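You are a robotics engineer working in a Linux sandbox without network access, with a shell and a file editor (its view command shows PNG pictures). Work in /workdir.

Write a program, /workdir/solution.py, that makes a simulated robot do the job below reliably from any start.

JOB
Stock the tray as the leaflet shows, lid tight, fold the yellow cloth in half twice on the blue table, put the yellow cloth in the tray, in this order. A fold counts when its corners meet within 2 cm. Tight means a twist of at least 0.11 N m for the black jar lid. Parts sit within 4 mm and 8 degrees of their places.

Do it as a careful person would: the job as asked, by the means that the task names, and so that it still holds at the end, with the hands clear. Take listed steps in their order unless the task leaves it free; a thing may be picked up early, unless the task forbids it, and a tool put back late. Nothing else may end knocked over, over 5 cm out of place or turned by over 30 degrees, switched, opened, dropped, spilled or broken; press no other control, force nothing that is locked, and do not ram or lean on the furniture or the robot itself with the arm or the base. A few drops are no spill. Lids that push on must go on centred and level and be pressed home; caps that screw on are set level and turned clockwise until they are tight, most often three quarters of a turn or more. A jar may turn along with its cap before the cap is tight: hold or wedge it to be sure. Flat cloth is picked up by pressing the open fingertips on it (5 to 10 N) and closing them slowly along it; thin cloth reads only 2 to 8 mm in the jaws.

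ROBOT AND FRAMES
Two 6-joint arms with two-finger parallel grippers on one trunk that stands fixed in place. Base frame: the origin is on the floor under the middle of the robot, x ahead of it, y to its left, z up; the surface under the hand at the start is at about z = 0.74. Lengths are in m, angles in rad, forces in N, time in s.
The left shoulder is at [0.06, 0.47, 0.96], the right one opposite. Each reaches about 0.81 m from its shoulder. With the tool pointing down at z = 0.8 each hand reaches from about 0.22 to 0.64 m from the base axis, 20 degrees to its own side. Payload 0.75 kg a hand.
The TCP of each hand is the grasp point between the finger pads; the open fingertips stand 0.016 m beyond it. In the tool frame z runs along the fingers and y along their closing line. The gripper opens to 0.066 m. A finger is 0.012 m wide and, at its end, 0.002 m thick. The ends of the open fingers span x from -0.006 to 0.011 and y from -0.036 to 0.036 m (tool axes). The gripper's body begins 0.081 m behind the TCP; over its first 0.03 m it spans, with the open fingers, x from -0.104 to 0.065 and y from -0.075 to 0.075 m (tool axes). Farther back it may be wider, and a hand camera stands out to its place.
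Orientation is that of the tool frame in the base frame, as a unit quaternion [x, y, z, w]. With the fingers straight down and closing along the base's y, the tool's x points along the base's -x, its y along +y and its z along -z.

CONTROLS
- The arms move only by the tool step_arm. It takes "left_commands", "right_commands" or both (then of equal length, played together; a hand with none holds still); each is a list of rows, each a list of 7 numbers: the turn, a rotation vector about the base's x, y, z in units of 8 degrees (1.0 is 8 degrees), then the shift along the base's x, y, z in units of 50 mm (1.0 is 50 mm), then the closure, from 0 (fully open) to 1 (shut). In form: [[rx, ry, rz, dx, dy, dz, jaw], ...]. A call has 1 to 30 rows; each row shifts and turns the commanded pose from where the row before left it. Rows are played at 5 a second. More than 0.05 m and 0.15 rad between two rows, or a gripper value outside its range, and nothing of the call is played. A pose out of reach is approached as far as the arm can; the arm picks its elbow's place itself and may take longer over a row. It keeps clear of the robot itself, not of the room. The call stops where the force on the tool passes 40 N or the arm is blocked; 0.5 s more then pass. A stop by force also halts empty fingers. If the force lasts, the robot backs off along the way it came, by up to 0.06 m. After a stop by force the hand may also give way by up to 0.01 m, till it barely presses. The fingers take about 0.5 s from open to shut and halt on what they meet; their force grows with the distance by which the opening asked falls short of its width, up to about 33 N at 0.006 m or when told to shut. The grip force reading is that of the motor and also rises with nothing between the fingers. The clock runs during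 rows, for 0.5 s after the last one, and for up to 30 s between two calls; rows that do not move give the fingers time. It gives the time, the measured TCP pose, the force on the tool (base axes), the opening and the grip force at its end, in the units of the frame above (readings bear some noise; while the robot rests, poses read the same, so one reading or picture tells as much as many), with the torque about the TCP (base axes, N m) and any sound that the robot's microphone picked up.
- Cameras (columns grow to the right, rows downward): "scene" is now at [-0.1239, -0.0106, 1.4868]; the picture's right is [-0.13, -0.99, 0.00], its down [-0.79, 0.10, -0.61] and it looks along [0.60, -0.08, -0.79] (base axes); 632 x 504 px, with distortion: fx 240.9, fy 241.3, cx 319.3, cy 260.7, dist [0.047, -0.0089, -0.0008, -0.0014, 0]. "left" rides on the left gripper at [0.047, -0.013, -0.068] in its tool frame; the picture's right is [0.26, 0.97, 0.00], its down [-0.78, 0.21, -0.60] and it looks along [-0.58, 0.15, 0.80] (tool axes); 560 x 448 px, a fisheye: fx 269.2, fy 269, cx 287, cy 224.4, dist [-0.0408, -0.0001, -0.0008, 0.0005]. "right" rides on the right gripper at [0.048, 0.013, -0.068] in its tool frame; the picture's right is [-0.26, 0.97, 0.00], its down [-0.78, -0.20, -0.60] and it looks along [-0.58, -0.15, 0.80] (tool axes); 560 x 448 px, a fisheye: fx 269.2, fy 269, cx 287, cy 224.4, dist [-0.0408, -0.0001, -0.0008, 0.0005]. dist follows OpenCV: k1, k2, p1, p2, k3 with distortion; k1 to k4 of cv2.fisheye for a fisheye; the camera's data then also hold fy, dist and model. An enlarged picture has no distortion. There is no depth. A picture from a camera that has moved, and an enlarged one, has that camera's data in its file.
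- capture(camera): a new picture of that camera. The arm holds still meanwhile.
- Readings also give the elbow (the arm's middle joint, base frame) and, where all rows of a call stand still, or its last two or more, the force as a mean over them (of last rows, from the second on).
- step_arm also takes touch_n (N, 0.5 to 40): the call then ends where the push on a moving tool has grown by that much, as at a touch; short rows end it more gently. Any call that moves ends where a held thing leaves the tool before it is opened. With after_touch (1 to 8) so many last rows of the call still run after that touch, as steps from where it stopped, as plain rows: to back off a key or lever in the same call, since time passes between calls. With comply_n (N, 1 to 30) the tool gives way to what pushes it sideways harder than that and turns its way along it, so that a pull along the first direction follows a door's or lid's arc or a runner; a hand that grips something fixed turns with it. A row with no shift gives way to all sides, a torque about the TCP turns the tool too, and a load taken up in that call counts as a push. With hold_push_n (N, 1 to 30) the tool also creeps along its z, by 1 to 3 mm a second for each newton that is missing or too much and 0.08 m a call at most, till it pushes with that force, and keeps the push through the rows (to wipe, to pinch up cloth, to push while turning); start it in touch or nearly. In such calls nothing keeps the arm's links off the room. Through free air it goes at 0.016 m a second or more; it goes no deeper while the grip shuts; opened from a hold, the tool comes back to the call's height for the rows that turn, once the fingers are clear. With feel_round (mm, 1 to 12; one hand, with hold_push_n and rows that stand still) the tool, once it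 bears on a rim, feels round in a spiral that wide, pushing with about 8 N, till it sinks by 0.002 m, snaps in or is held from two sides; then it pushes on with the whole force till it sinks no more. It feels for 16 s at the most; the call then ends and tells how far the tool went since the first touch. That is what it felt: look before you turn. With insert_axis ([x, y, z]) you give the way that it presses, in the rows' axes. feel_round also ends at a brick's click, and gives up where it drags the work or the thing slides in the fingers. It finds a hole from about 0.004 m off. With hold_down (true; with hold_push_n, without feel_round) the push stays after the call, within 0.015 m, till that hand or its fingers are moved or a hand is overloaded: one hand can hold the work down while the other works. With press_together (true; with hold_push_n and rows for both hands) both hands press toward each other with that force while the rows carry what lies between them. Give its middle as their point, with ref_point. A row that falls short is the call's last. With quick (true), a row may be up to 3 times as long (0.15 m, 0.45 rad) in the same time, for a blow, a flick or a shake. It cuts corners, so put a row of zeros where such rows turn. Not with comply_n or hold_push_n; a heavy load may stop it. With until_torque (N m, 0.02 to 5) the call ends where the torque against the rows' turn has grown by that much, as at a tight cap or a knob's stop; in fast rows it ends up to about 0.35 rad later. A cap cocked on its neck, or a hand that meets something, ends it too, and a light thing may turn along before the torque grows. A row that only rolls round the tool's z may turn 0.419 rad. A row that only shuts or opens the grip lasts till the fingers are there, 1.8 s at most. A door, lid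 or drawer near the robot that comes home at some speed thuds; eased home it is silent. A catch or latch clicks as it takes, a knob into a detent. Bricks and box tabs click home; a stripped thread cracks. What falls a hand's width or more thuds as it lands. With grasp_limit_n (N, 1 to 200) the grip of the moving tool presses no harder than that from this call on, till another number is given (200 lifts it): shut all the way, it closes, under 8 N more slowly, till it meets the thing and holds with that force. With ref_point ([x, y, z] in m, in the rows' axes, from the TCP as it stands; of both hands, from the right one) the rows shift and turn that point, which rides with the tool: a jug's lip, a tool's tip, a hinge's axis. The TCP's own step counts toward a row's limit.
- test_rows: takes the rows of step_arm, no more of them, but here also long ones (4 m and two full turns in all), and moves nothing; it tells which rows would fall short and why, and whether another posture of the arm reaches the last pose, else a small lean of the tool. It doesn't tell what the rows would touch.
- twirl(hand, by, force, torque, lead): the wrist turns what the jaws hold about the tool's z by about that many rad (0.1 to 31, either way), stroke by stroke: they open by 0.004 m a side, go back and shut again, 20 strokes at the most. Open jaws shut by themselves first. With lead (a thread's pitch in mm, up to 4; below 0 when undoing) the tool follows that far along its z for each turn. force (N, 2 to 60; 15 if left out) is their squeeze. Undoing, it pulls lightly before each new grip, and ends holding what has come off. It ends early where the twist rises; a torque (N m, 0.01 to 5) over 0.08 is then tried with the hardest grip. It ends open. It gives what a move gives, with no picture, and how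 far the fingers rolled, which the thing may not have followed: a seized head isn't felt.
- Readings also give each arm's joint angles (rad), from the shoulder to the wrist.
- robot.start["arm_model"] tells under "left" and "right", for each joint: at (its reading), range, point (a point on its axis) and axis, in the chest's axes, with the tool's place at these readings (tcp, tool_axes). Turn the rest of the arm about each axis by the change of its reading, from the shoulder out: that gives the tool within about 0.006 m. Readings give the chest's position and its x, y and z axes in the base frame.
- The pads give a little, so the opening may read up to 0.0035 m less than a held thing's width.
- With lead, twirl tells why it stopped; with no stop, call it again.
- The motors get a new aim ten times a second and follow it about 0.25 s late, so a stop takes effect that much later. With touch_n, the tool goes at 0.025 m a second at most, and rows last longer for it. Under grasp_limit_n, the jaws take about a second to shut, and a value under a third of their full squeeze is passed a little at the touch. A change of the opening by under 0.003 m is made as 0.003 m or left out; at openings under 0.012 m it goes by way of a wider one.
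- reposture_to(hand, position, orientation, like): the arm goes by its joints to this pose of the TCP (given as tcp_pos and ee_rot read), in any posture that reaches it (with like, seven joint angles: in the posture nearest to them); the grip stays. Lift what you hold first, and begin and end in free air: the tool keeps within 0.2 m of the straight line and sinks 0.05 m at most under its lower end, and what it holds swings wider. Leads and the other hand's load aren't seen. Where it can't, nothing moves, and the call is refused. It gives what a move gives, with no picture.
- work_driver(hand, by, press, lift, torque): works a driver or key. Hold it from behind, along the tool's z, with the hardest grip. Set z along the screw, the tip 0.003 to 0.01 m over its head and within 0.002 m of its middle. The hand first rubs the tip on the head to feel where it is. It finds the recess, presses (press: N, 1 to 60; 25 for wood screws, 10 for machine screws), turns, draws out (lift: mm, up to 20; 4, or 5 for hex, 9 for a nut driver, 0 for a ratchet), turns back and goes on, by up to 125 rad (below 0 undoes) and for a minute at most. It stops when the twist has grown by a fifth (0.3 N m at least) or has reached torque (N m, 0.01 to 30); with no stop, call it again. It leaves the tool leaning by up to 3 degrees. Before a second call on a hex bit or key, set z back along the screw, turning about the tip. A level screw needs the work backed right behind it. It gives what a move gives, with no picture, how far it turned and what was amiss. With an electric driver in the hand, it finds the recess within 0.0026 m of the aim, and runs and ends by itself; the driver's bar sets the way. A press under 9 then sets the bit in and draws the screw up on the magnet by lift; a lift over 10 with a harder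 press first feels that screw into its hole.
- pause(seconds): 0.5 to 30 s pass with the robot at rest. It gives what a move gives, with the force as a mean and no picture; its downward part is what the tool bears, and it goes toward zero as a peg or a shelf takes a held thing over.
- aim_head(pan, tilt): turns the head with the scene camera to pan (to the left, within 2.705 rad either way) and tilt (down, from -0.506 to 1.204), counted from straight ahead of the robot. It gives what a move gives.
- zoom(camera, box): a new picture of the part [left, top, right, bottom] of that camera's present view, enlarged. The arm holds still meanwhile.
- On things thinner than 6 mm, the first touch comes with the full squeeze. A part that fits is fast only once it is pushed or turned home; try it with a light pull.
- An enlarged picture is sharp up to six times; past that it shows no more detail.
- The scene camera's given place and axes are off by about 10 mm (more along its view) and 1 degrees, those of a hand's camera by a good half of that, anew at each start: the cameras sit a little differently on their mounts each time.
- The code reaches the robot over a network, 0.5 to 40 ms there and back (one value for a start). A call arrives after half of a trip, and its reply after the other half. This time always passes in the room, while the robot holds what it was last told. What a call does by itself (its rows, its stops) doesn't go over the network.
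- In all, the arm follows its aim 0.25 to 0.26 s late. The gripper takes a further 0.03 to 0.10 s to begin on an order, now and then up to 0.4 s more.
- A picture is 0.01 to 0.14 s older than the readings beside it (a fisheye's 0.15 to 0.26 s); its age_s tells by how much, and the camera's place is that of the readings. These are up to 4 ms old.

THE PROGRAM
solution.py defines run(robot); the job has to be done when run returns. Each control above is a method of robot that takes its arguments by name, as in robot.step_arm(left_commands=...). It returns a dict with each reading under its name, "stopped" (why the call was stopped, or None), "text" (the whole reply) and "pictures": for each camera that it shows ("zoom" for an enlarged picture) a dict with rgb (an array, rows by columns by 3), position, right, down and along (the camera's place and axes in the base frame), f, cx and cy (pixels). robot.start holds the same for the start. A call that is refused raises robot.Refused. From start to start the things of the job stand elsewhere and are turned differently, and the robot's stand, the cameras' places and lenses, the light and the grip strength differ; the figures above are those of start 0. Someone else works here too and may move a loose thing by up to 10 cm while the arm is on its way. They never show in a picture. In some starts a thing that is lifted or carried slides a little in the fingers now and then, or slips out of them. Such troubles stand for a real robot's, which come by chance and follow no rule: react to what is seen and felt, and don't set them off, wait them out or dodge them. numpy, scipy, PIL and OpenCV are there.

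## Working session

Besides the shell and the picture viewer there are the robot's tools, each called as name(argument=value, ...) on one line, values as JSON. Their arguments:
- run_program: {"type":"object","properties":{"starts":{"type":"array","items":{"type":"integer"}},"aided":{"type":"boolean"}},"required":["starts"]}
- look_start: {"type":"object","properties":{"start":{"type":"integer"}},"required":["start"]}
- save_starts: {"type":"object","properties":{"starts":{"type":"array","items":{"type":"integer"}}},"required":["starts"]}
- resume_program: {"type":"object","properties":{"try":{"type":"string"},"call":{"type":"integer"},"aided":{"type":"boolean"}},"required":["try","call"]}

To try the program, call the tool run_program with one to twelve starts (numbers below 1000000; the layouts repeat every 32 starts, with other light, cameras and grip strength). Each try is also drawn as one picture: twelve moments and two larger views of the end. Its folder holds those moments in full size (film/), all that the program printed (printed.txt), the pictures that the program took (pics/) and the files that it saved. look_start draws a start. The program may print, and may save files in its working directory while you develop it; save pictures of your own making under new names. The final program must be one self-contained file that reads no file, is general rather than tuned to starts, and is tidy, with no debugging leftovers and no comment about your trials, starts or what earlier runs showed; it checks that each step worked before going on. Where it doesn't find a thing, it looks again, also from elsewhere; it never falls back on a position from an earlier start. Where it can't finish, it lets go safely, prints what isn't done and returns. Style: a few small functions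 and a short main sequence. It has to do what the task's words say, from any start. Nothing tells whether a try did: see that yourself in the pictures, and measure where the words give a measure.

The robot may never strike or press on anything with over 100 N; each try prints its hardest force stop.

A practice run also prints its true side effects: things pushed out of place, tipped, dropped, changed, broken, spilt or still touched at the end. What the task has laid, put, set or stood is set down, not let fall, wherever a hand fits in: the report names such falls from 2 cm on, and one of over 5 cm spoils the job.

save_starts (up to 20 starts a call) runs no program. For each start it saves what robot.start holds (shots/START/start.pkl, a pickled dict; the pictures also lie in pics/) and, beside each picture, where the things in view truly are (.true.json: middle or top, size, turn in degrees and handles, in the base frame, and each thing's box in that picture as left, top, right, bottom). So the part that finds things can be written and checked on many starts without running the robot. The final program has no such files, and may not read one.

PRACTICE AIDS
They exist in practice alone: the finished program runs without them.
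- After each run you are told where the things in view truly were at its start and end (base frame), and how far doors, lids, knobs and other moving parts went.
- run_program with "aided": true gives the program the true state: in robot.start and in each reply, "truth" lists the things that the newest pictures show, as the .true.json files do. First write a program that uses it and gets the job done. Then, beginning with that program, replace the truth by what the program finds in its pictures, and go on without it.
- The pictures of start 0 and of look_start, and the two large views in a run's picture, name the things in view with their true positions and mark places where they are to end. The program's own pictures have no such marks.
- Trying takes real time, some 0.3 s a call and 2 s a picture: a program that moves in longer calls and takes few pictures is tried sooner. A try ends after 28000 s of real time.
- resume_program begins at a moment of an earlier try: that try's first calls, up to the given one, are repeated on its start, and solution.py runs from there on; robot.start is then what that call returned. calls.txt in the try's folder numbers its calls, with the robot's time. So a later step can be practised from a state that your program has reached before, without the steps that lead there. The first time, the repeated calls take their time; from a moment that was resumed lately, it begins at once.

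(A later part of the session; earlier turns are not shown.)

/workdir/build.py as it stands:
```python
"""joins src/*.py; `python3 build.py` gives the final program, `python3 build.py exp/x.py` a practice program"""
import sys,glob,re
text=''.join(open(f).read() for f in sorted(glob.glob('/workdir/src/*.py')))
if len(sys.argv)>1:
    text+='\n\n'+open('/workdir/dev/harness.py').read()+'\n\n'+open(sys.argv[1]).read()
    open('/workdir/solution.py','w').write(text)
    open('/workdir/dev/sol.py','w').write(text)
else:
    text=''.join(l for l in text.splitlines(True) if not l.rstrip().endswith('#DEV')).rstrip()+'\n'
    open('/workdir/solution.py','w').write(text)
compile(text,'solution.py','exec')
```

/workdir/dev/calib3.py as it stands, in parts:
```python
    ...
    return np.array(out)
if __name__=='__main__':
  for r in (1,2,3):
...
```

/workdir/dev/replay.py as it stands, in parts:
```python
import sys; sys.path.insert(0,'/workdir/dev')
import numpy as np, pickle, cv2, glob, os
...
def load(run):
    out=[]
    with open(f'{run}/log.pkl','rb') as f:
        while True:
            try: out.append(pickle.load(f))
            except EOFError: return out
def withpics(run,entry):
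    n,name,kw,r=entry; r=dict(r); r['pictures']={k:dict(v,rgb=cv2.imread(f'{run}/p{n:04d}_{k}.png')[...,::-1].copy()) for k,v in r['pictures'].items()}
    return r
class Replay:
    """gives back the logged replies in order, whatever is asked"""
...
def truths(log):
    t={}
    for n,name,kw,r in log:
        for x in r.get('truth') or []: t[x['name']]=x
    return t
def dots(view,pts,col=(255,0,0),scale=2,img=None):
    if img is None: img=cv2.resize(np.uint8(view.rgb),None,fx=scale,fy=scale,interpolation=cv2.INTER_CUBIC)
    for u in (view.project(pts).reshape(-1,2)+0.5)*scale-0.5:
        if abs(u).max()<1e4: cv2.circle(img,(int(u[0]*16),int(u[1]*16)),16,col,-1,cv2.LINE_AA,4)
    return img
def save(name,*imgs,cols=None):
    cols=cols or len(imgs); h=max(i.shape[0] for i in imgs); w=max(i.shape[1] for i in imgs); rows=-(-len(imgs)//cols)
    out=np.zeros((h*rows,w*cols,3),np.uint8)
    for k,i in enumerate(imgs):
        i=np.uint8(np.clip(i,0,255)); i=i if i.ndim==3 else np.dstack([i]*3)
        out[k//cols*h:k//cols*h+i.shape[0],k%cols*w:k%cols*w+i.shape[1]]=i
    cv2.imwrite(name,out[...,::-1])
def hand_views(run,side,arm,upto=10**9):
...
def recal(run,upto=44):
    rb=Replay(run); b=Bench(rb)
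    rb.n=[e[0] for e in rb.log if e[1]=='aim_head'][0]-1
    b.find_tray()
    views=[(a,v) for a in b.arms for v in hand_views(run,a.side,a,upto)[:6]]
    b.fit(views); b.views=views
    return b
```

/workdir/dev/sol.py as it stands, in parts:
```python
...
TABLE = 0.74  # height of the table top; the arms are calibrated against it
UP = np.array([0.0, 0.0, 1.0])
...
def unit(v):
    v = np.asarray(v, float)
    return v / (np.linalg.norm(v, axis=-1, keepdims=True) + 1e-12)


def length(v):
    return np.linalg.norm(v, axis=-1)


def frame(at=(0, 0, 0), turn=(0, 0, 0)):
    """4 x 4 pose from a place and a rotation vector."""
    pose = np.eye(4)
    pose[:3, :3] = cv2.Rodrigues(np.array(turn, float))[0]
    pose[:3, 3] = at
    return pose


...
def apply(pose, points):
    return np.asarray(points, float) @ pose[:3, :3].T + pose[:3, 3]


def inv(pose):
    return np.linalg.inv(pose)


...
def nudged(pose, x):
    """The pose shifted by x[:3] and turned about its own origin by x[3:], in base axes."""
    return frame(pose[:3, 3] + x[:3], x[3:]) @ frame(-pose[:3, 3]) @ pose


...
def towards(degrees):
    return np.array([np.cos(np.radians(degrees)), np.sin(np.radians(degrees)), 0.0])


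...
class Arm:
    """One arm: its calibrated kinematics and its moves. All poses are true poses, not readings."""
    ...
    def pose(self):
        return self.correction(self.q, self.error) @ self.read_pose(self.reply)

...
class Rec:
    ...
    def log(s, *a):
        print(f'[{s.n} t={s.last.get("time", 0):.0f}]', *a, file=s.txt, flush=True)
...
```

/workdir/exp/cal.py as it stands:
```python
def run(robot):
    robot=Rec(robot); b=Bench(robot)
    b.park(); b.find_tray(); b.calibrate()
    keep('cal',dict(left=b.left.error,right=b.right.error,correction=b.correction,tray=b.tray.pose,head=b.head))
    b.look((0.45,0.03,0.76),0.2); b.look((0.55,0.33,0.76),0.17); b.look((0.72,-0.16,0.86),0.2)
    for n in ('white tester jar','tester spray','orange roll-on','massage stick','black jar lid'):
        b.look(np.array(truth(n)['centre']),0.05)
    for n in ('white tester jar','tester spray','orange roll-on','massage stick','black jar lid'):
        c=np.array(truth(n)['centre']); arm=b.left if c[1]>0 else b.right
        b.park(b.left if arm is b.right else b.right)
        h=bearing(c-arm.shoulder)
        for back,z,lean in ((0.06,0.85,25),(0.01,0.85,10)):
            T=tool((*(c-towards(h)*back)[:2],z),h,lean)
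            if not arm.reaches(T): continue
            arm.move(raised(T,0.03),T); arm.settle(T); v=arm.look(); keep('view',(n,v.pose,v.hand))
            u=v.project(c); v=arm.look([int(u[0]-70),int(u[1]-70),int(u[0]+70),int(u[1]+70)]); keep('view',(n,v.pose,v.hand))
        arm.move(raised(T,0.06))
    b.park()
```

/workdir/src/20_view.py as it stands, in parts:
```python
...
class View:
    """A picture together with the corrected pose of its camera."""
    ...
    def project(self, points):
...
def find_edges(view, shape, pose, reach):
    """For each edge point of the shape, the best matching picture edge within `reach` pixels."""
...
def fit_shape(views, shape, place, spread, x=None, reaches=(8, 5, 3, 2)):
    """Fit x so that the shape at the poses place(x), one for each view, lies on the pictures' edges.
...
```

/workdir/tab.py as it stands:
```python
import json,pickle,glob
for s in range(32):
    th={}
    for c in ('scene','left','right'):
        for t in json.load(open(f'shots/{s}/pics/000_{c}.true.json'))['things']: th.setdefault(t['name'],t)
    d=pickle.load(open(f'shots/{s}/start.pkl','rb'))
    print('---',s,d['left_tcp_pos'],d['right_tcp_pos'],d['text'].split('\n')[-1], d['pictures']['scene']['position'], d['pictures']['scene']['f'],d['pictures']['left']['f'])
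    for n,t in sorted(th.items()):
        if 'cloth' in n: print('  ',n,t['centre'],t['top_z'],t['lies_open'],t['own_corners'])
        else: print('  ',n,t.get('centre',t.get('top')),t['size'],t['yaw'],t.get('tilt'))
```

View /tmp/m.png

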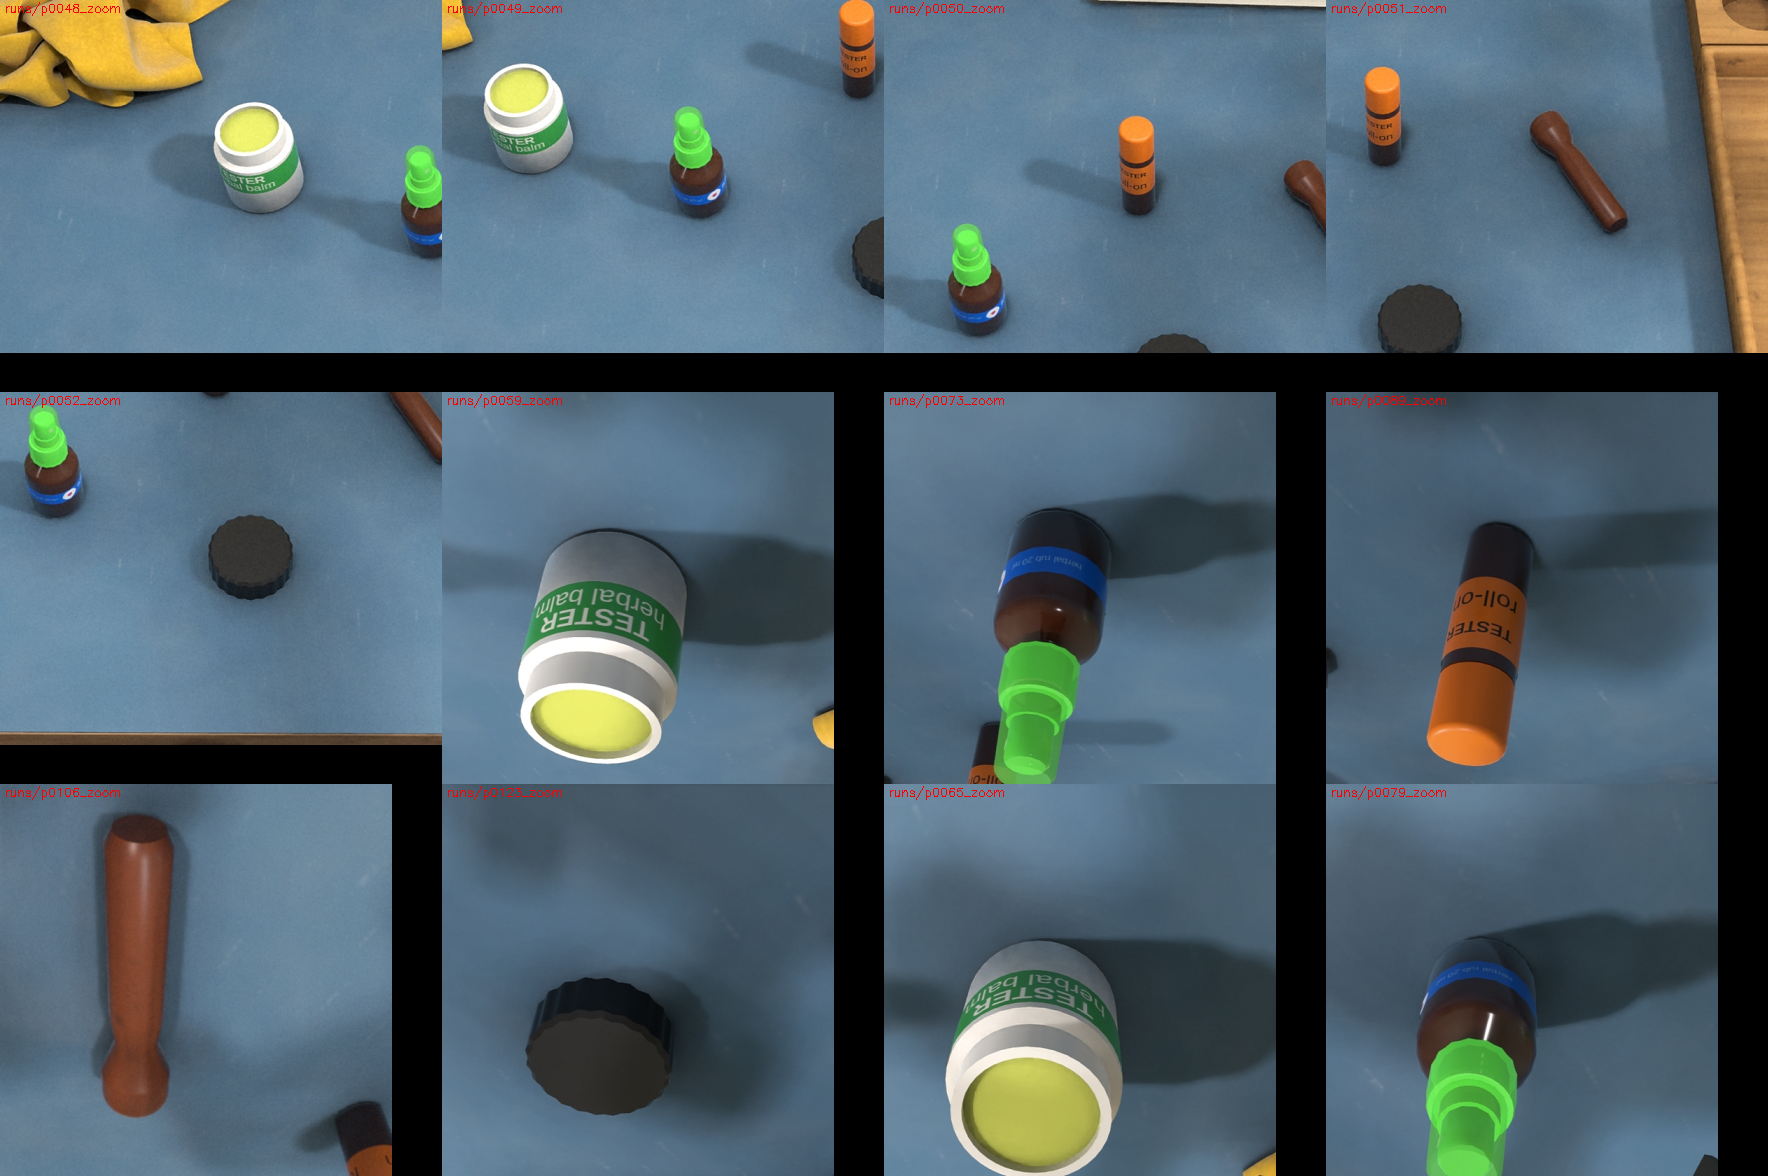

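```bash
cd /workdir && python3 - <<'E'
import sys; sys.path.insert(0,'/workdir/dev')
from replay import *
ims=[]
for s,n in ((1,46),(8,45),(12,45)):
    run=f'runs/009_start{s}'; log=load(run); b=recal(run,43); t=truths(log)
    G=b.tray.pose@inv(frame((*t['wooden tray']['centre'][:2],TABLE)))
    v=View(withpics(run,log[n])['pictures']['zoom'],b.correction)
    im=np.uint8(v.rgb).copy()
    im=cv2.resize(im,None,fx=1.3,fy=1.3,interpolation=cv2.INTER_CUBIC)
    for k,c in enumerate(t['yellow cloth']['own_corners']):
        u=v.project(apply(G,c))*1.3; cv2.circle(im,(int(u[0]),int(u[1])),4,(255,0,0),1); cv2.putText(im,str(k),(int(u[0])+5,int(u[1])),0,0.6,(255,0,0),2)
    ims.append(im); print(t['yellow cloth'])
    pickle.dump(dict(left=b.left.error,right=b.right.error,correction=b.correction,tray=b.tray.pose,G=G),open(f'dev/cal{s}.pkl','wb'))
save('/tmp/m.png',*ims,cols=2)
E
```

```text
{'name': 'yellow cloth', 'centre': [0.548, 0.353, 0.757], 'corners': [[0.487, 0.294, 0.76], [0.615, 0.229, 0.742], [0.657, 0.377, 0.745], [0.51, 0.438, 0.758]], 'top_z': 0.803, 'own_corners': [[0.504, 0.285, 0.741], [0.478, 0.408, 0.769], [0.589, 0.332, 0.768], [0.615, 0.229, 0.742]], 'lies_open': 0.28}
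{'name': 'yellow cloth', 'centre': [0.587, 0.379, 0.758], 'corners': [[0.519, 0.34, 0.741], [0.644, 0.257, 0.741], [0.693, 0.442, 0.751], [0.5, 0.455, 0.741]], 'top_z': 0.812, 'own_corners': [[0.549, 0.308, 0.741], [0.5, 0.455, 0.741], [0.642, 0.381, 0.771], [0.644, 0.257, 0.741]], 'lies_open': 0.3}
{'name': 'yellow cloth', 'centre': [0.474, 0.326, 0.759], 'corners': [[0.408, 0.284, 0.742], [0.528, 0.203, 0.743], [0.578, 0.377, 0.744], [0.391, 0.398, 0.742]], 'top_z': 0.818, 'own_corners': [[0.442, 0.251, 0.741], [0.391, 0.398, 0.742], [0.521, 0.323, 0.774], [0.528, 0.203, 0.743]], 'lies_open': 0.29}
```

View /tmp/m.png

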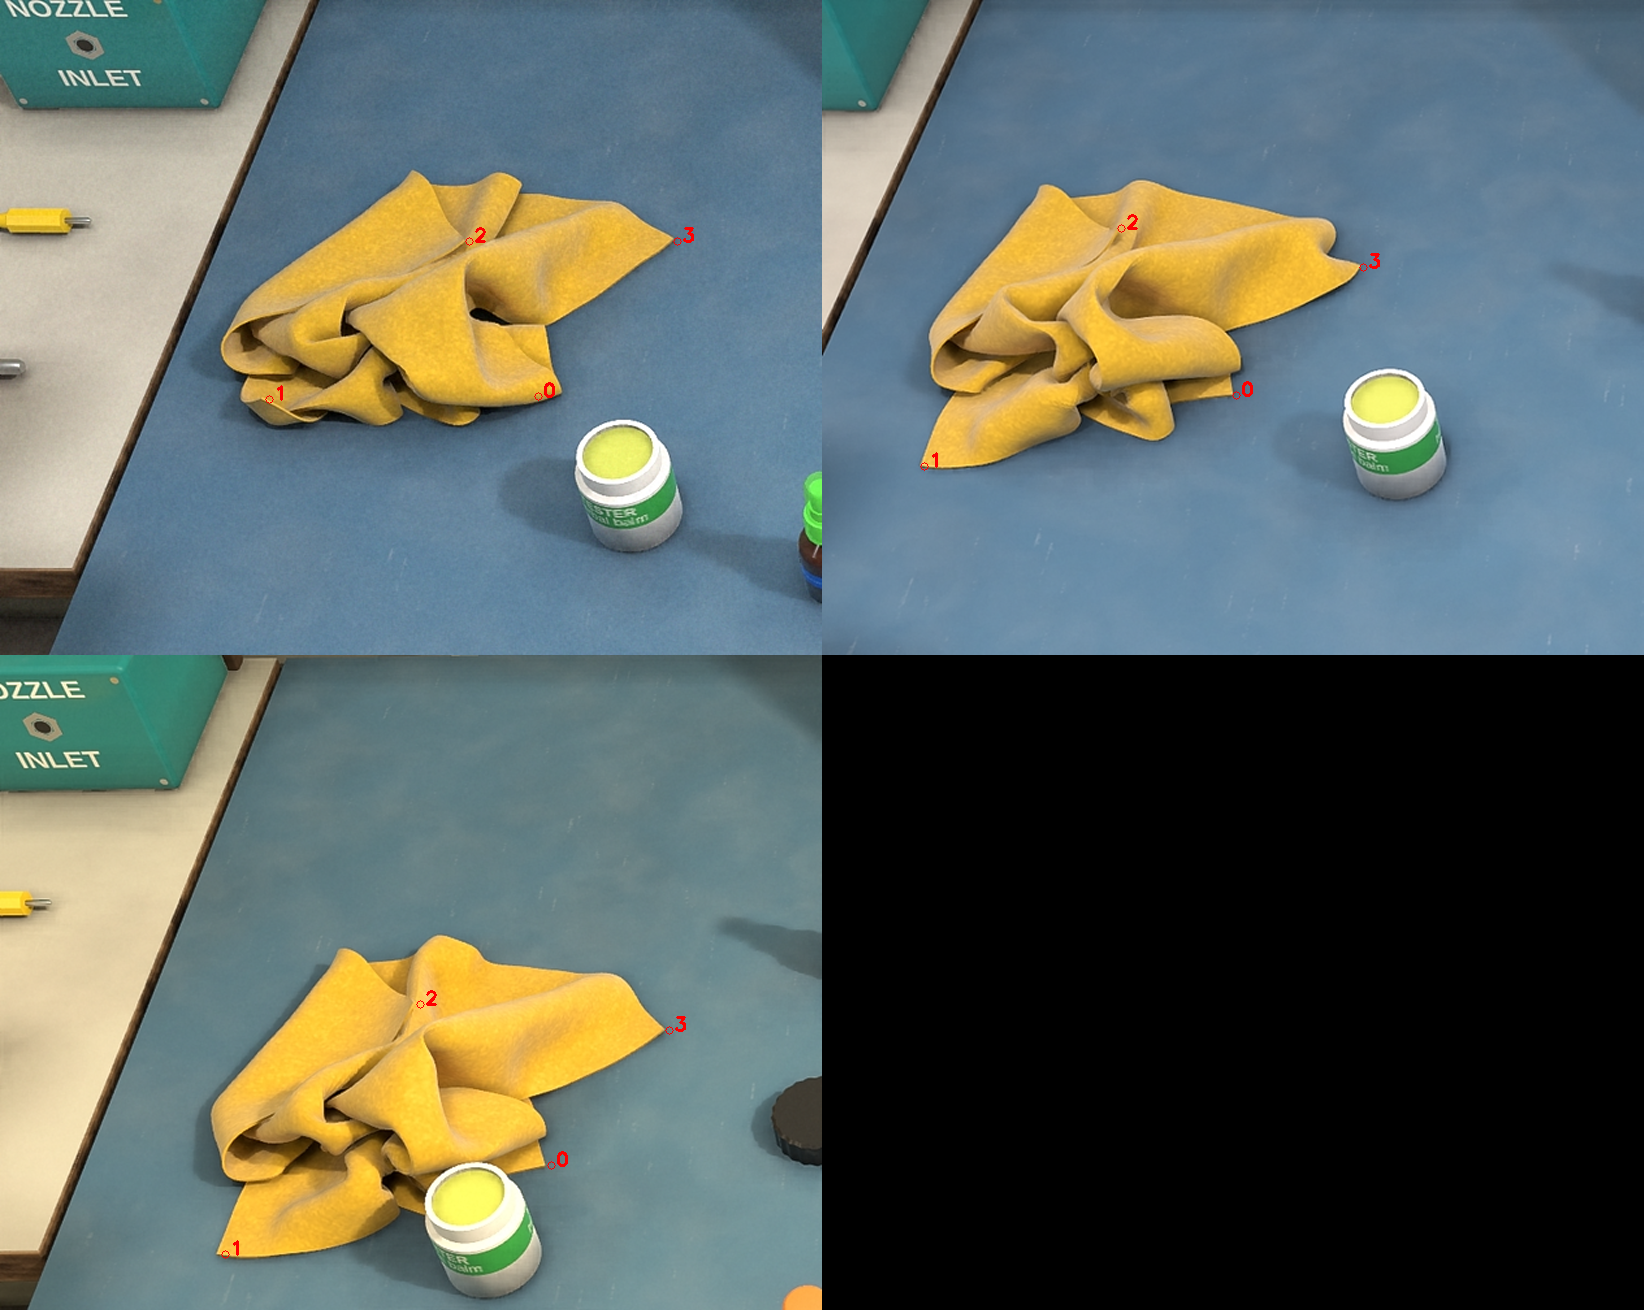

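```bash
cd /workdir && python3 - <<'E'
import cv2
a=cv2.imread('runs/009_start1/p0047_zoom.png'); cv2.imwrite('/tmp/m.png',cv2.resize(a,None,fx=2.2,fy=2.2,interpolation=cv2.INTER_CUBIC))
import sys; sys.path.insert(0,'/workdir/dev')
from replay import *
rb=Replay('runs/009_start1'); print(rb.start['arm_model']['right']['range'])
E
python3 tab.py | head -40
```

```text
[[-3.05433, 3.05433], [-1.81514, 1.22173], [0.0, 0.0], [0.03491, 3.10669], [-3.05433, 3.05433], [-1.8326, 2.19911], [-3.05433, 3.05433]]
--- 0 [0.4031, 0.2341, 0.9892] [0.2725, -0.0946, 1.0592] head pan, tilt: [-0.127, 0.918] [-0.1239 -0.0106  1.4868] 240.9 269.2
   black jar lid [0.501, 0.01, 0.747] [0.046, 0.046, 0.015] -99.0 0
   blue table [0.546, 0.018, 0.74] [0.915, 0.59] 90.0 None
   massage stick [0.475, -0.083, 0.749] [0.022, 0.022, 0.088] -88.0 88
   orange roll-on [0.615, 0.052, 0.775] [0.02, 0.02, 0.07] -66.0 0
   red coupling [0.516, 0.572, 0.748] [0.017, 0.017, 0.046] 90.0 90
   tester spray [0.358, 0.119, 0.779] [0.03, 0.03, 0.078] 15.0 0
   tray [0.416, -0.282, 0.746] [0.226, 0.226] -90.0 None
   white tester jar [0.428, 0.024, 0.766] [0.044, 0.044, 0.052] -115.0 0
   wooden tray [0.45, -0.282, 0.755] [0.24, 0.308, 0.03] -90.0 0
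   yellow cloth [0.541, 0.269, 0.758] 0.801 0.29 [[0.503, 0.198, 0.741], [0.442, 0.336, 0.742], [0.588, 0.251, 0.767], [0.619, 0.146, 0.741]]
--- 1 [0.3447, 0.237, 1.0385] [0.2769, -0.0803, 1.061] head pan, tilt: [0.072, 0.794] [-0.1158  0.0065  1.4974] 323.2 269.2
   black jar lid [0.347, 0.009, 0.747] [0.046, 0.046, 0.015] 91.0 0
   blue table [0.546, 0.018, 0.74] [0.915, 0.59] 90.0 None
   massage stick [0.454, -0.083, 0.749] [0.022, 0.022, 0.088] -62.0 88
   orange roll-on [0.472, 0.031, 0.775] [0.02, 0.02, 0.07] -25.0 0
   tester spray [0.39, 0.119, 0.779] [0.03, 0.03, 0.078] -48.0 0
   tray [0.416, -0.282, 0.746] [0.226, 0.226] -90.0 None
   white tester jar [0.428, 0.22, 0.766] [0.044, 0.044, 0.052] 163.0 0
   wooden tray [0.45, -0.282, 0.755] [0.24, 0.308, 0.03] -90.0 0
   yellow cloth [0.548, 0.353, 0.757] 0.803 0.28 [[0.504, 0.285, 0.741], [0.478, 0.408, 0.769], [0.589, 0.332, 0.768], [0.615, 0.229, 0.742]]
--- 2 [0.3769, 0.1788, 0.9764] [0.3433, -0.0798, 0.9981] head pan, tilt: [0.044, 0.843] [-0.1185  0.0039  1.4931] 283.0 269.2
   black jar lid [0.459, 0.07, 0.747] [0.046, 0.046, 0.015] -119.0 0
   blue table [0.546, 0.018, 0.74] [0.915, 0.59] 90.0 None
   massage stick [0.412, -0.047, 0.749] [0.022, 0.022, 0.088] -74.0 88
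   orange roll-on [0.28, 0.043, 0.775] [0.02, 0.02, 0.07] -27.0 0
   tester spray [0.508, 0.185, 0.779] [0.03, 0.03, 0.078] 75.0 0
   tray [0.416, -0.282, 0.746] [0.226, 0.226] -90.0 None
   tray leaflet [0.746, -0.186, 0.873] [0.42, 0.193, 0.265] -91.0 0
   white tester jar [0.544, 0.084, 0.766] [0.044, 0.044, 0.052] 114.0 0
   wooden tray [0.45, -0.282, 0.755] [0.24, 0.308, 0.03] -90.0 0
   yellow cloth [0.57, 0.298, 0.758] 0.798 0.28 [[0.517, 0.238, 0.741], [0.494, 0.38, 0.742], [0.631, 0.268, 0.755], [0.627, 0.163, 0.741]]
--- 3 [0.2666, 0.1118, 1.0792] [0.3292, -0.1253, 1.022] head pan, tilt: [0.021, 0.831] [-0.1178  0.0018  1.4942] 295.7 269.2
   black jar lid [0.315, 0.026, 0.747] [0.046, 0.046, 0.015] -125.0 0
   blue table [0.546, 0.018, 0.74] [0.915, 0.59] 90.0 None
   massage stick [0.376, -0.092, 0.749] [0.022, 0.022, 0.088] -107.0 88
   orange roll-on [0.492, -0.109, 0.775] [0.02, 0.02, 0.07] 145.0 0
   tester spray [0.442, 0.022, 0.779] [0.03, 0.03, 0.078] -59.0 0
   tray [0.416, -0.282, 0.746] [0.226, 0.226] -90.0 None
   tray leaflet [0.739, -0.124, 0.873] [0.42, 0.193, 0.265] -89.0 0Traceback (most recent call last):
  File "/workdir/tab.py", line 10, in <module>
    else: print('  ',n,t.get('centre',t.get('top')),t['size'],t['yaw'],t.get('tilt'))
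          ~~~~~^^^^^^^^^^^^^^^^^^^^^^^^^^^^^^^^^^^^^^^^^^^^^^^^^^^^^^^^^^^^^^^^^^^^^^
BrokenPipeError: [Errno 32] Broken pipe
```

View /tmp/m.png

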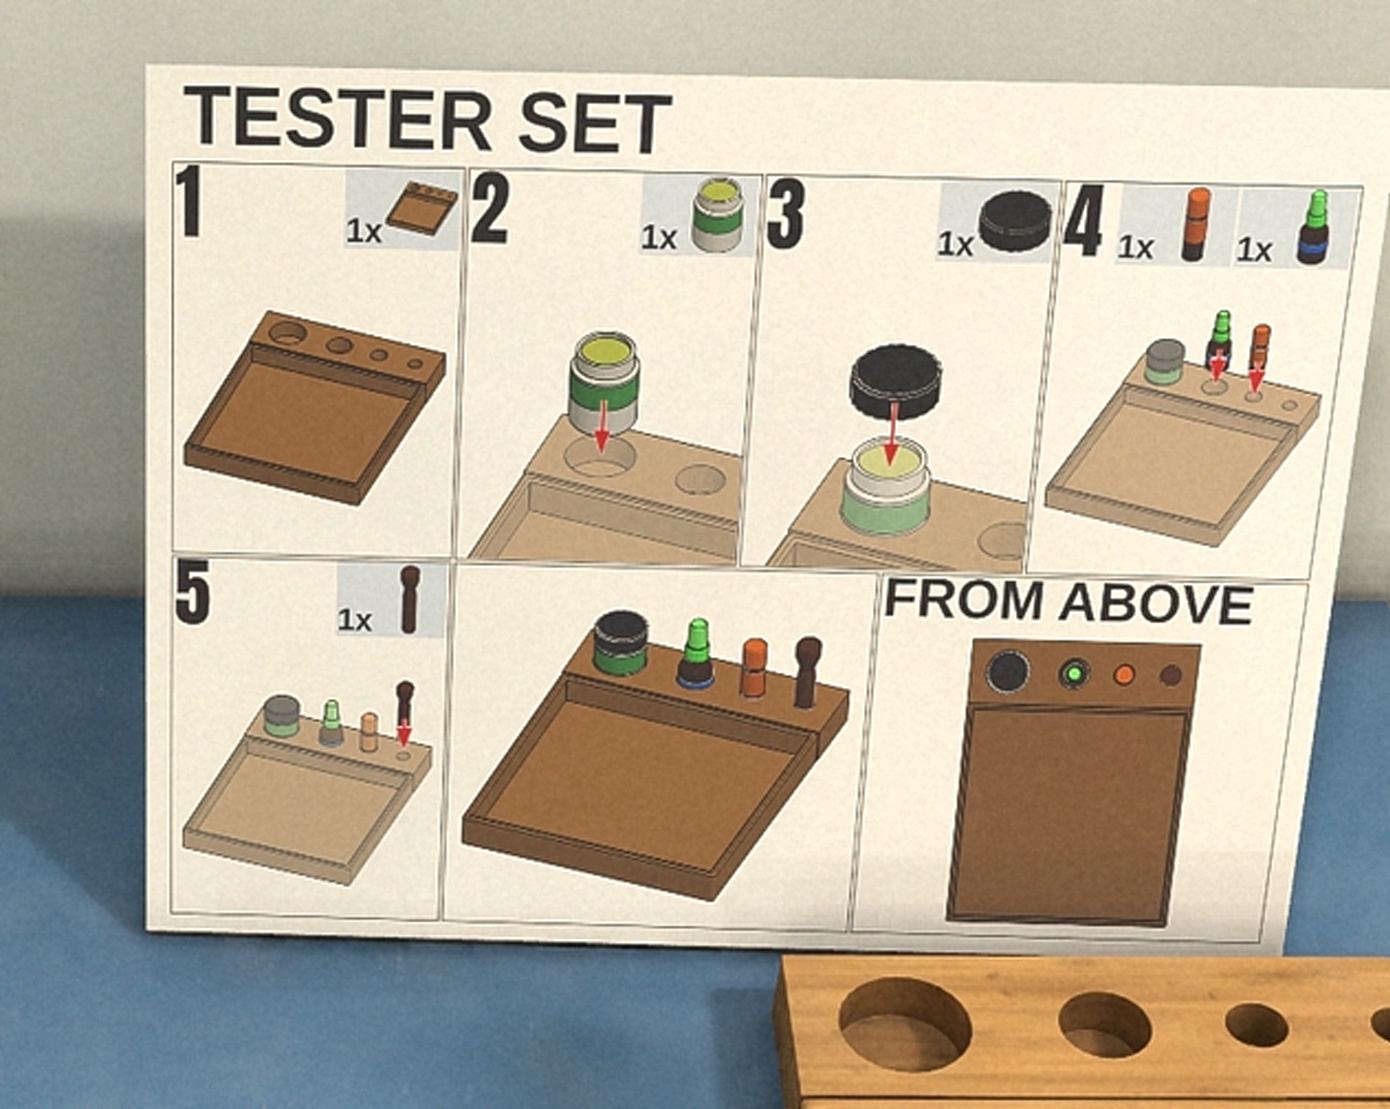

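```bash
cd /workdir && cat > src/50_parts.py <<'E'
# ---------------------------------------------------------------- the parts

COLOURS = {"white": (215, 212, 205), "balm": (215, 220, 95), "green": (45, 135, 60), "lime": (100, 225, 75),
           "brown": (55, 35, 32), "label": (20, 80, 190), "orange": (215, 110, 35), "wood": (100, 50, 35),
           "black": (48, 48, 46), "table": (95, 130, 160)}


class Part:
    """A turned part: its outline from the foot to the top as (height, radius, colour from there on), in mm."""

    def __init__(self, name, *outline):
        self.name, self.pose = name, None
        self.outline = np.array([point[:2] for point in outline]) / 1000
        self.colours = [point[2] for point in outline[:-1]]
        self.height, self.radius = self.outline.max(0)

    def rings(self, step=0.003):
        """Height, radius, outward normal (up, out) and stretch number of rings all over the surface."""
        rings = []
        for i, (start, end) in enumerate(zip(self.outline, self.outline[1:])):
            count = int(length(end - start) / step) + 1
            normal = unit(end - start)[::-1] * [-1, 1]
            rings += [(*(start + (end - start) * (k + 0.5) / count), *normal, i) for k in range(count)]
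        return np.array(rings).T

    def hides(self, points, eye):
        """Which of these points the part itself hides from the eye."""
        ray = points[:, None] + unit(eye - points)[:, None] * np.arange(0.002, 0.06, 0.002)[:, None]
        rising = self.outline[:self.outline[:, 0].argmax() + 1]
        girth = np.interp(ray[..., 2], *rising.T, left=0, right=0)
        return (length(ray[..., :2]) < girth - 5e-4).any(1)

    def edges(self, eye, reach):
        """Points, tangents, inward normals and pixel bias of the outline and the borders between colours."""
        def around(z, r, angle):
            return np.stack(np.broadcast_arrays(r * np.cos(angle), r * np.sin(angle), z), -1)

        z, r, up, out, _ = self.rings(0.002)
        cosine = (out * r + up * (z - eye[2])) / (out * length(eye[:2]) + 1e-9)
        z, r, up, out, cosine = (a[np.abs(cosine) < 1] for a in (z, r, up, out, cosine))
        parts = []
        for side in (1, -1):
            angle = np.arctan2(eye[1], eye[0]) + side * np.arccos(cosine)
            parts.append((around(z, r, angle), around(out, -up, angle), -around(up, out, angle)))
        normals = unit(np.diff(self.outline, axis=0))[:, ::-1] * [-1, 1]
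        for i, (z, r) in enumerate(self.outline[1:-1]):
            angle = np.linspace(0, 2 * np.pi, int(r * 3000), endpoint=False)
            points, faces = around(z, r, angle), [around(*normal, angle) for normal in normals[i:i + 2]]
            seen = [((eye - points) * face).sum(1) > 0 for face in faces]
            convex = normals[i, 0] * normals[i + 1, 1] < normals[i, 1] * normals[i + 1, 0]
            use = (seen[0] != seen[1]) & convex | seen[0] & seen[1] & (self.colours[i] != self.colours[i + 1])
            parts.append((points[use], around(0, 1, angle + np.pi / 2)[use], -(faces[0] + faces[1])[use]))
        points, along, inward = (np.concatenate(a) for a in zip(*parts))
        shown = ~self.hides(points, eye)
        return points[shown], along[shown], inward[shown], np.zeros(shown.sum())

    @staticmethod
    def contrast(colours, edges, reach):
        root = 16 * np.sqrt(np.maximum(colours, 0))
        change = root[:, 2:] - root[:, :-2]
        return length(change - 0.5 * change.mean(-1, keepdims=True))


def make_parts():
    return [
        Part("jar", (0, 0, "white"), (0, 22, "white"), (19, 22, "green"), (38, 22, "white"), (42, 22, "white"),
             (43, 19, "white"), (52, 19, "white"), (52, 16, "balm"), (52, 0)),
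        Part("lid", (0, 0, "black"), (0, 23, "black"), (15, 23, "black"), (15, 0)),
        Part("spray", (0, 0, "brown"), (0, 15, "brown"), (16, 15, "label"), (28, 15, "brown"), (38, 15, "brown"),
             (44, 11, "brown"), (47, 7, "brown"), (48, 9.5, "lime"), (60, 9.5, "lime"), (60.1, 7, "lime"), (78, 7, "lime"), (78, 0)),
        Part("roll-on", (0, 0, "brown"), (0, 9.5, "brown"), (20, 9.5, "orange"), (42, 9.5, "brown"), (46, 10, "orange"),
             (70, 10, "orange"), (70, 0)),
        Part("stick", (0, 0, "wood"), (0, 5.5, "wood"), (5, 8, "wood"), (55, 8, "wood"), (65, 6.5, "wood"), (75, 11, "wood"),
             (84, 10, "wood"), (88, 5, "wood"), (88, 0))]


E
python3 build.py exp/cal.py; cat > dev/prof.py <<'E'
import sys; sys.path.insert(0,'/workdir/dev')
from replay import *
NAMES={'jar':'white tester jar','lid':'black jar lid','spray':'tester spray','roll-on':'orange roll-on','stick':'massage stick'}
def true_pose(part,t,G=np.eye(4)):
    x=t[NAMES[part.name]]; c=np.array(x['centre'])
    if x['tilt']>45:
        ax=towards(x['yaw']+90); T=frame(c,np.cross(UP,ax)*np.radians(x['tilt']))
    else: T=frame(c)
    return G@T@frame((0,0,-part.height/2))
def closeups(s):
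    run=f'runs/009_start{s}'; cal=pickle.load(open(f'dev/cal{s}.pkl','rb')); rb=Replay(run); t=truths(rb.log)
    names={int(os.path.basename(f)[:4]):pickle.load(open(f,'rb'))[0] for f in glob.glob(run+'/*_view.pkl')}
    out={}
    for side in('left','right'):
        arm=Arm(rb,side); arm.error=cal[side]
        for v in hand_views(run,side,arm):
            if v.n in names: out.setdefault(names[v.n],[]).append(v)
    n0=[e[0] for e in rb.log if e[1]=='zoom'][4]
    for k,n in enumerate(('white tester jar','tester spray','orange roll-on','massage stick','black jar lid')):
        out.setdefault(n,[]).append(View(withpics(run,rb.log[n0+k])['pictures']['zoom'],cal['correction']))
    return out,t,cal['G']
if __name__=='__main__':
    ims=[]
    for s in (1,8,12):
        V,t,G=closeups(s)
        for p in make_parts():
            T=true_pose(p,t,G); res=[]
            for k,v in enumerate(V[NAMES[p.name]]):
                if v.picture.get('model')=='fisheye': continue
                sp=[0.01,0.01,1e-5,1e-5,1e-5,0.1 if p.name=='stick' else 1e-5]
                x,sh=fit_shape([v],p,lambda x:[nudged(T,x)],sp,reaches=(30,20,12,8,5,3))
                res.append((np.round(x[:2]*1000,1).tolist(),round(sh[0],2)))
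                if s==1 and k<4:
                    P=nudged(T,x); ims.append(dots(v,apply(P,p.edges(apply(inv(P),v.eye),3)[0]),scale=1))
            print(s,p.name,res)
    save('/tmp/m.png',*[cv2.resize(i,None,fx=.8,fy=.8,interpolation=cv2.INTER_AREA) for i in ims],cols=4)
E
python3 dev/prof.py
```

```text
1 jar [([1.2, 0.9], np.float64(0.35)), ([0.7, 1.0], np.float64(0.44)), ([-0.1, 2.4], np.float64(0.56))]
1 lid [([0.3, 0.6], np.float64(0.41)), ([-0.2, 1.4], np.float64(0.19)), ([-1.2, 1.2], np.float64(0.54))]
1 spray [([-0.2, 2.1], np.float64(0.26)), ([0.2, 1.6], np.float64(0.26)), ([-1.1, 1.9], np.float64(0.32))]
1 roll-on [([-0.5, 0.9], np.float64(0.36)), ([-0.5, 0.9], np.float64(0.33)), ([-0.2, 1.4], np.float64(0.49))]
1 stick [([0.3, -0.6], np.float64(0.28)), ([-0.5, -0.4], np.float64(0.49)), ([-1.1, -0.3], np.float64(0.63))]
8 jar [([-0.9, 1.5], np.float64(0.37)), ([-1.0, 1.5], np.float64(0.29)), ([-0.1, 2.0], np.float64(0.71))]
8 lid [([0.3, 1.5], np.float64(0.38)), ([0.1, 1.1], np.float64(0.6))]
8 spray [([-1.7, 2.0], np.float64(0.25)), ([-0.7, 1.2], np.float64(0.4))]
8 roll-on [([-0.8, 1.7], np.float64(0.25)), ([-1.0, 1.0], np.float64(0.39)), ([-1.2, 1.1], np.float64(0.59))]
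8 stick [([-1.4, 1.1], np.float64(0.58)), ([-1.1, 0.5], np.float64(0.54)), ([-1.8, 0.4], np.float64(0.73))]
12 jar [([-2.3, 0.5], np.float64(0.34)), ([-1.5, 0.2], np.float64(0.36)), ([-0.2, 3.4], np.float64(0.53))]
12 lid [([-0.7, 0.4], np.float64(0.4)), ([-0.6, -0.2], np.float64(0.46)), ([0.1, 1.6], np.float64(0.46))]
12 spray [([-1.9, 1.0], np.float64(0.23)), ([-1.0, 0.7], np.float64(0.24)), ([-0.3, 1.9], np.float64(0.34))]
12 roll-on [([-1.8, 0.7], np.float64(0.33)), ([-1.0, -0.0], np.float64(0.42)), ([-1.3, 1.3], np.float64(0.49))]
12 stick [([-1.5, -0.5], np.float64(0.37)), ([-2.2, 0.1], np.float64(0.41)), ([-0.8, 1.0], np.float64(0.7))]
```

View /tmp/m.png

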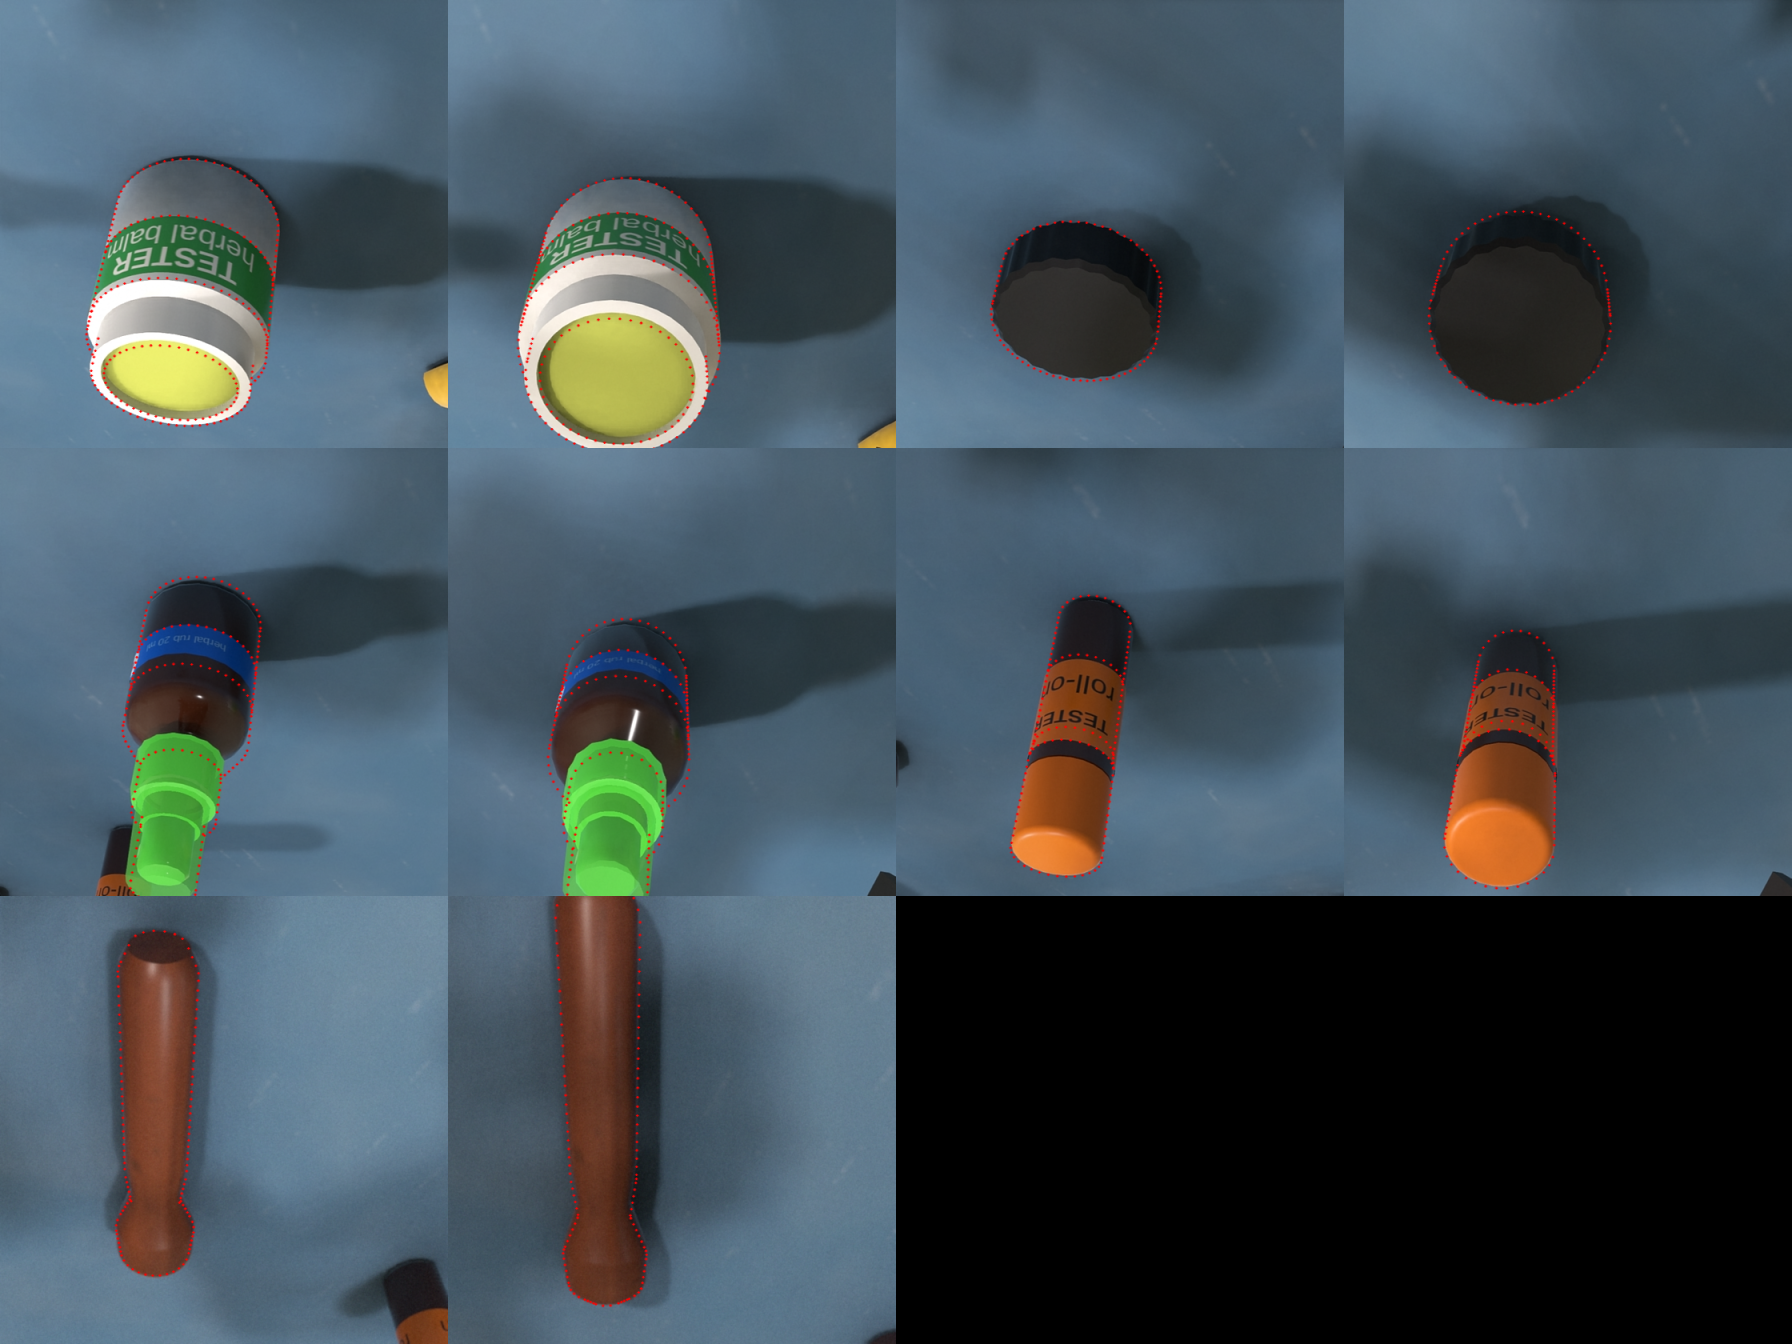

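```bash
cd /workdir && cat > dev/prof2.py <<'E'
from prof import *
from scipy.optimize import least_squares
D=[closeups(s) for s in (1,8,12)]
init={
'jar':Part("jar", (0, 0, "white"), (0, 22, "white"), (19, 22, "green"), (38, 22, "white"), (41, 22, "white"),(43, 19, "white"), (52, 19, "white"), (52, 16, "white"),(49,16,'balm'), (49, 0)),
'lid':Part("lid", (0, 0, "black"), (0, 22.5, "black"), (15, 22.5, "black"), (15, 0)),
'spray':Part("spray", (0, 0, "brown"), (0,13,"brown"),(2, 14.5, "brown"), (16, 14.5, "label"), (26, 14.5, "brown"), (35, 14.5, "brown"),
             (40, 12, "brown"), (44, 7, "brown"), (44.5, 9.7, "lime"), (57, 9.7, "lime"), (57.1, 7, "lime"), (76, 6.5, "lime"), (78,5,"lime"),(78, 0)),
'roll-on':Part("roll-on", (0, 0, "brown"), (0, 9.3, "brown"), (21, 9.5, "orange"), (44, 9.5, "brown"), (48, 9.7, "orange"),(68, 9.7, "orange"),(70,8,"orange"), (70, 0)),
'stick':Part("stick", (0, 0, "wood"), (0, 5.5, "wood"), (5, 8, "wood"), (58, 8, "wood"), (66, 6.5, "wood"), (75, 10.5, "wood"),(80,11,"wood"),(85, 9, "wood"), (88, 5, "wood"), (88, 0))}
ims=[]
for name,p in init.items():
    items=[]
    for V,t,G in D:
        for v in V[NAMES[name]]:
            if v.picture.get('model')!='fisheye': items.append([v,true_pose(p,t,G),np.zeros(6)])
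    sp=np.array([0.003,0.003,0.0007,0.005,0.005,0.1 if name=='stick' else 1e-5])
    o0=p.outline.copy()
    for reach in (12,8,6,4,3):
        M=[]
        for it in items:
            v,T,x=it
            if reach==12: it[2]=x=fit_shape([v],p,lambda x:[nudged(T,x)],sp,reaches=(20,12,8))[0]
            pts,tg,nm,_=find_edges(v,p,nudged(T,x),reach)
            zr=np.c_[pts[:,2],length(pts[:,:2])]; a,b=p.outline[:-1],p.outline[1:]
            tt=np.clip(((zr[:,None]-a)*(b-a)).sum(-1)/((b-a)**2).sum(-1),0,1); d=length(a+tt[...,None]*(b-a)-zr[:,None]); i=d.argmin(1)
            M.append((i,tt[np.arange(len(i)),i],unit(pts[:,:2]),tg,nm))
        n=p.outline.size
        def res(z):
            o=z[:n].reshape(-1,2)/1000; out=[((o-o0)/0.002).ravel(),[(o[0,0])/1e-5,o[1,0]/1e-5,o[0,1]/1e-5,o[-1,1]/1e-5,(o[-1,0]-o[-2,0])/1e-5]]
            for k,((v,T,_),(i,tt,u,tg,nm)) in enumerate(zip(items,M)):
                x=z[n+6*k:n+6*k+6]; zr=o[i]+tt[:,None]*(o[i+1]-o[i])
                out+=[3*x,((v.project(apply(nudged(T,x*sp),np.c_[u*zr[:,1:],zr[:,0]]))-tg)*nm).sum(1)]
            return np.concatenate(out)
        z=least_squares(res,np.r_[p.outline.ravel()*1000,np.concatenate([it[2]/sp for it in items])],loss='soft_l1',f_scale=1,max_nfev=15).x
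        p.outline=z[:n].reshape(-1,2)/1000
        for k,it in enumerate(items): it[2]=z[n+6*k:n+6*k+6]*sp
    print(name,[(*np.round(o*1000,1).tolist(),c) for o,c in zip(p.outline,p.colours+[''])]); print('  dz',np.round([it[2][2]*1000 for it in items],1))
    for v,T,x in (items[0],items[3]):
        P=nudged(T,x); ims.append(dots(v,apply(P,p.edges(apply(inv(P),v.eye),3)[0]),scale=1))
save('/tmp/m.png',*[cv2.resize(i,None,fx=.8,fy=.8,interpolation=cv2.INTER_AREA) for i in ims],cols=4)
E
cd dev && sed -i "s#run=f'runs/#run=f'/workdir/runs/#; s#open(f'dev/cal#open(f'/workdir/dev/cal#" prof.py && python3 prof2.py
```

```text
jar [(0.0, 0.0, 'white'), (0.0, 22.2, 'white'), (19.2, 22.4, 'green'), (36.0, 22.4, 'white'), (38.3, 22.3, 'white'), (43.9, 20.5, 'white'), (50.8, 19.1, 'white'), (50.4, 16.5, 'white'), (49.0, 16.5, 'balm'), (49.0, -0.0, '')]
  dz [ 0.9  1.2 -0.1  0.5  0.3 -0.1  0.5  1.2 -0. ]
lid [(0.0, 0.0, 'black'), (0.0, 22.9, 'black'), (13.6, 22.9, 'black'), (13.6, 0.0, '')]
  dz [ 0.2 -0.1 -0.1 -0.  -0.   0.4  1.  -0. ]
spray [(0.0, 0.0, 'brown'), (0.0, 12.5, 'brown'), (1.2, 14.2, 'brown'), (16.2, 14.9, 'label'), (25.3, 14.9, 'brown'), (34.4, 14.7, 'brown'), (42.3, 10.3, 'brown'), (44.0, 7.0, 'brown'), (44.5, 10.2, 'lime'), (56.3, 10.1, 'lime'), (57.2, 8.5, 'lime'), (76.8, 7.6, 'lime'), (78.3, 6.5, 'lime'), (78.3, -0.0, '')]
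  dz [-0.2 -0.1 -0.  -0.1 -0.1  0.7  1.1  0. ]
roll-on [(0.0, 0.0, 'brown'), (0.0, 9.4, 'brown'), (21.8, 10.2, 'orange'), (46.0, 10.2, 'brown'), (50.1, 10.0, 'orange'), (68.4, 10.0, 'orange'), (69.7, 9.2, 'orange'), (69.7, -0.0, '')]
  dz [ 0.5  1.  -0.1 -0.3 -0.  -0.1 -0.3  0.3 -0. ]
stick [(0.0, 0.0, 'wood'), (-0.0, 6.2, 'wood'), (3.3, 7.8, 'wood'), (65.6, 7.6, 'wood'), (66.6, 8.6, 'wood'), (72.3, 10.7, 'wood'), (82.1, 10.7, 'wood'), (83.9, 9.7, 'wood'), (85.0, 8.1, 'wood'), (85.0, -0.0, '')]
  dz [ 0.2 -0.1 -0.   0.9  0.3 -0.1 -0.7 -0.6  0. ]
```

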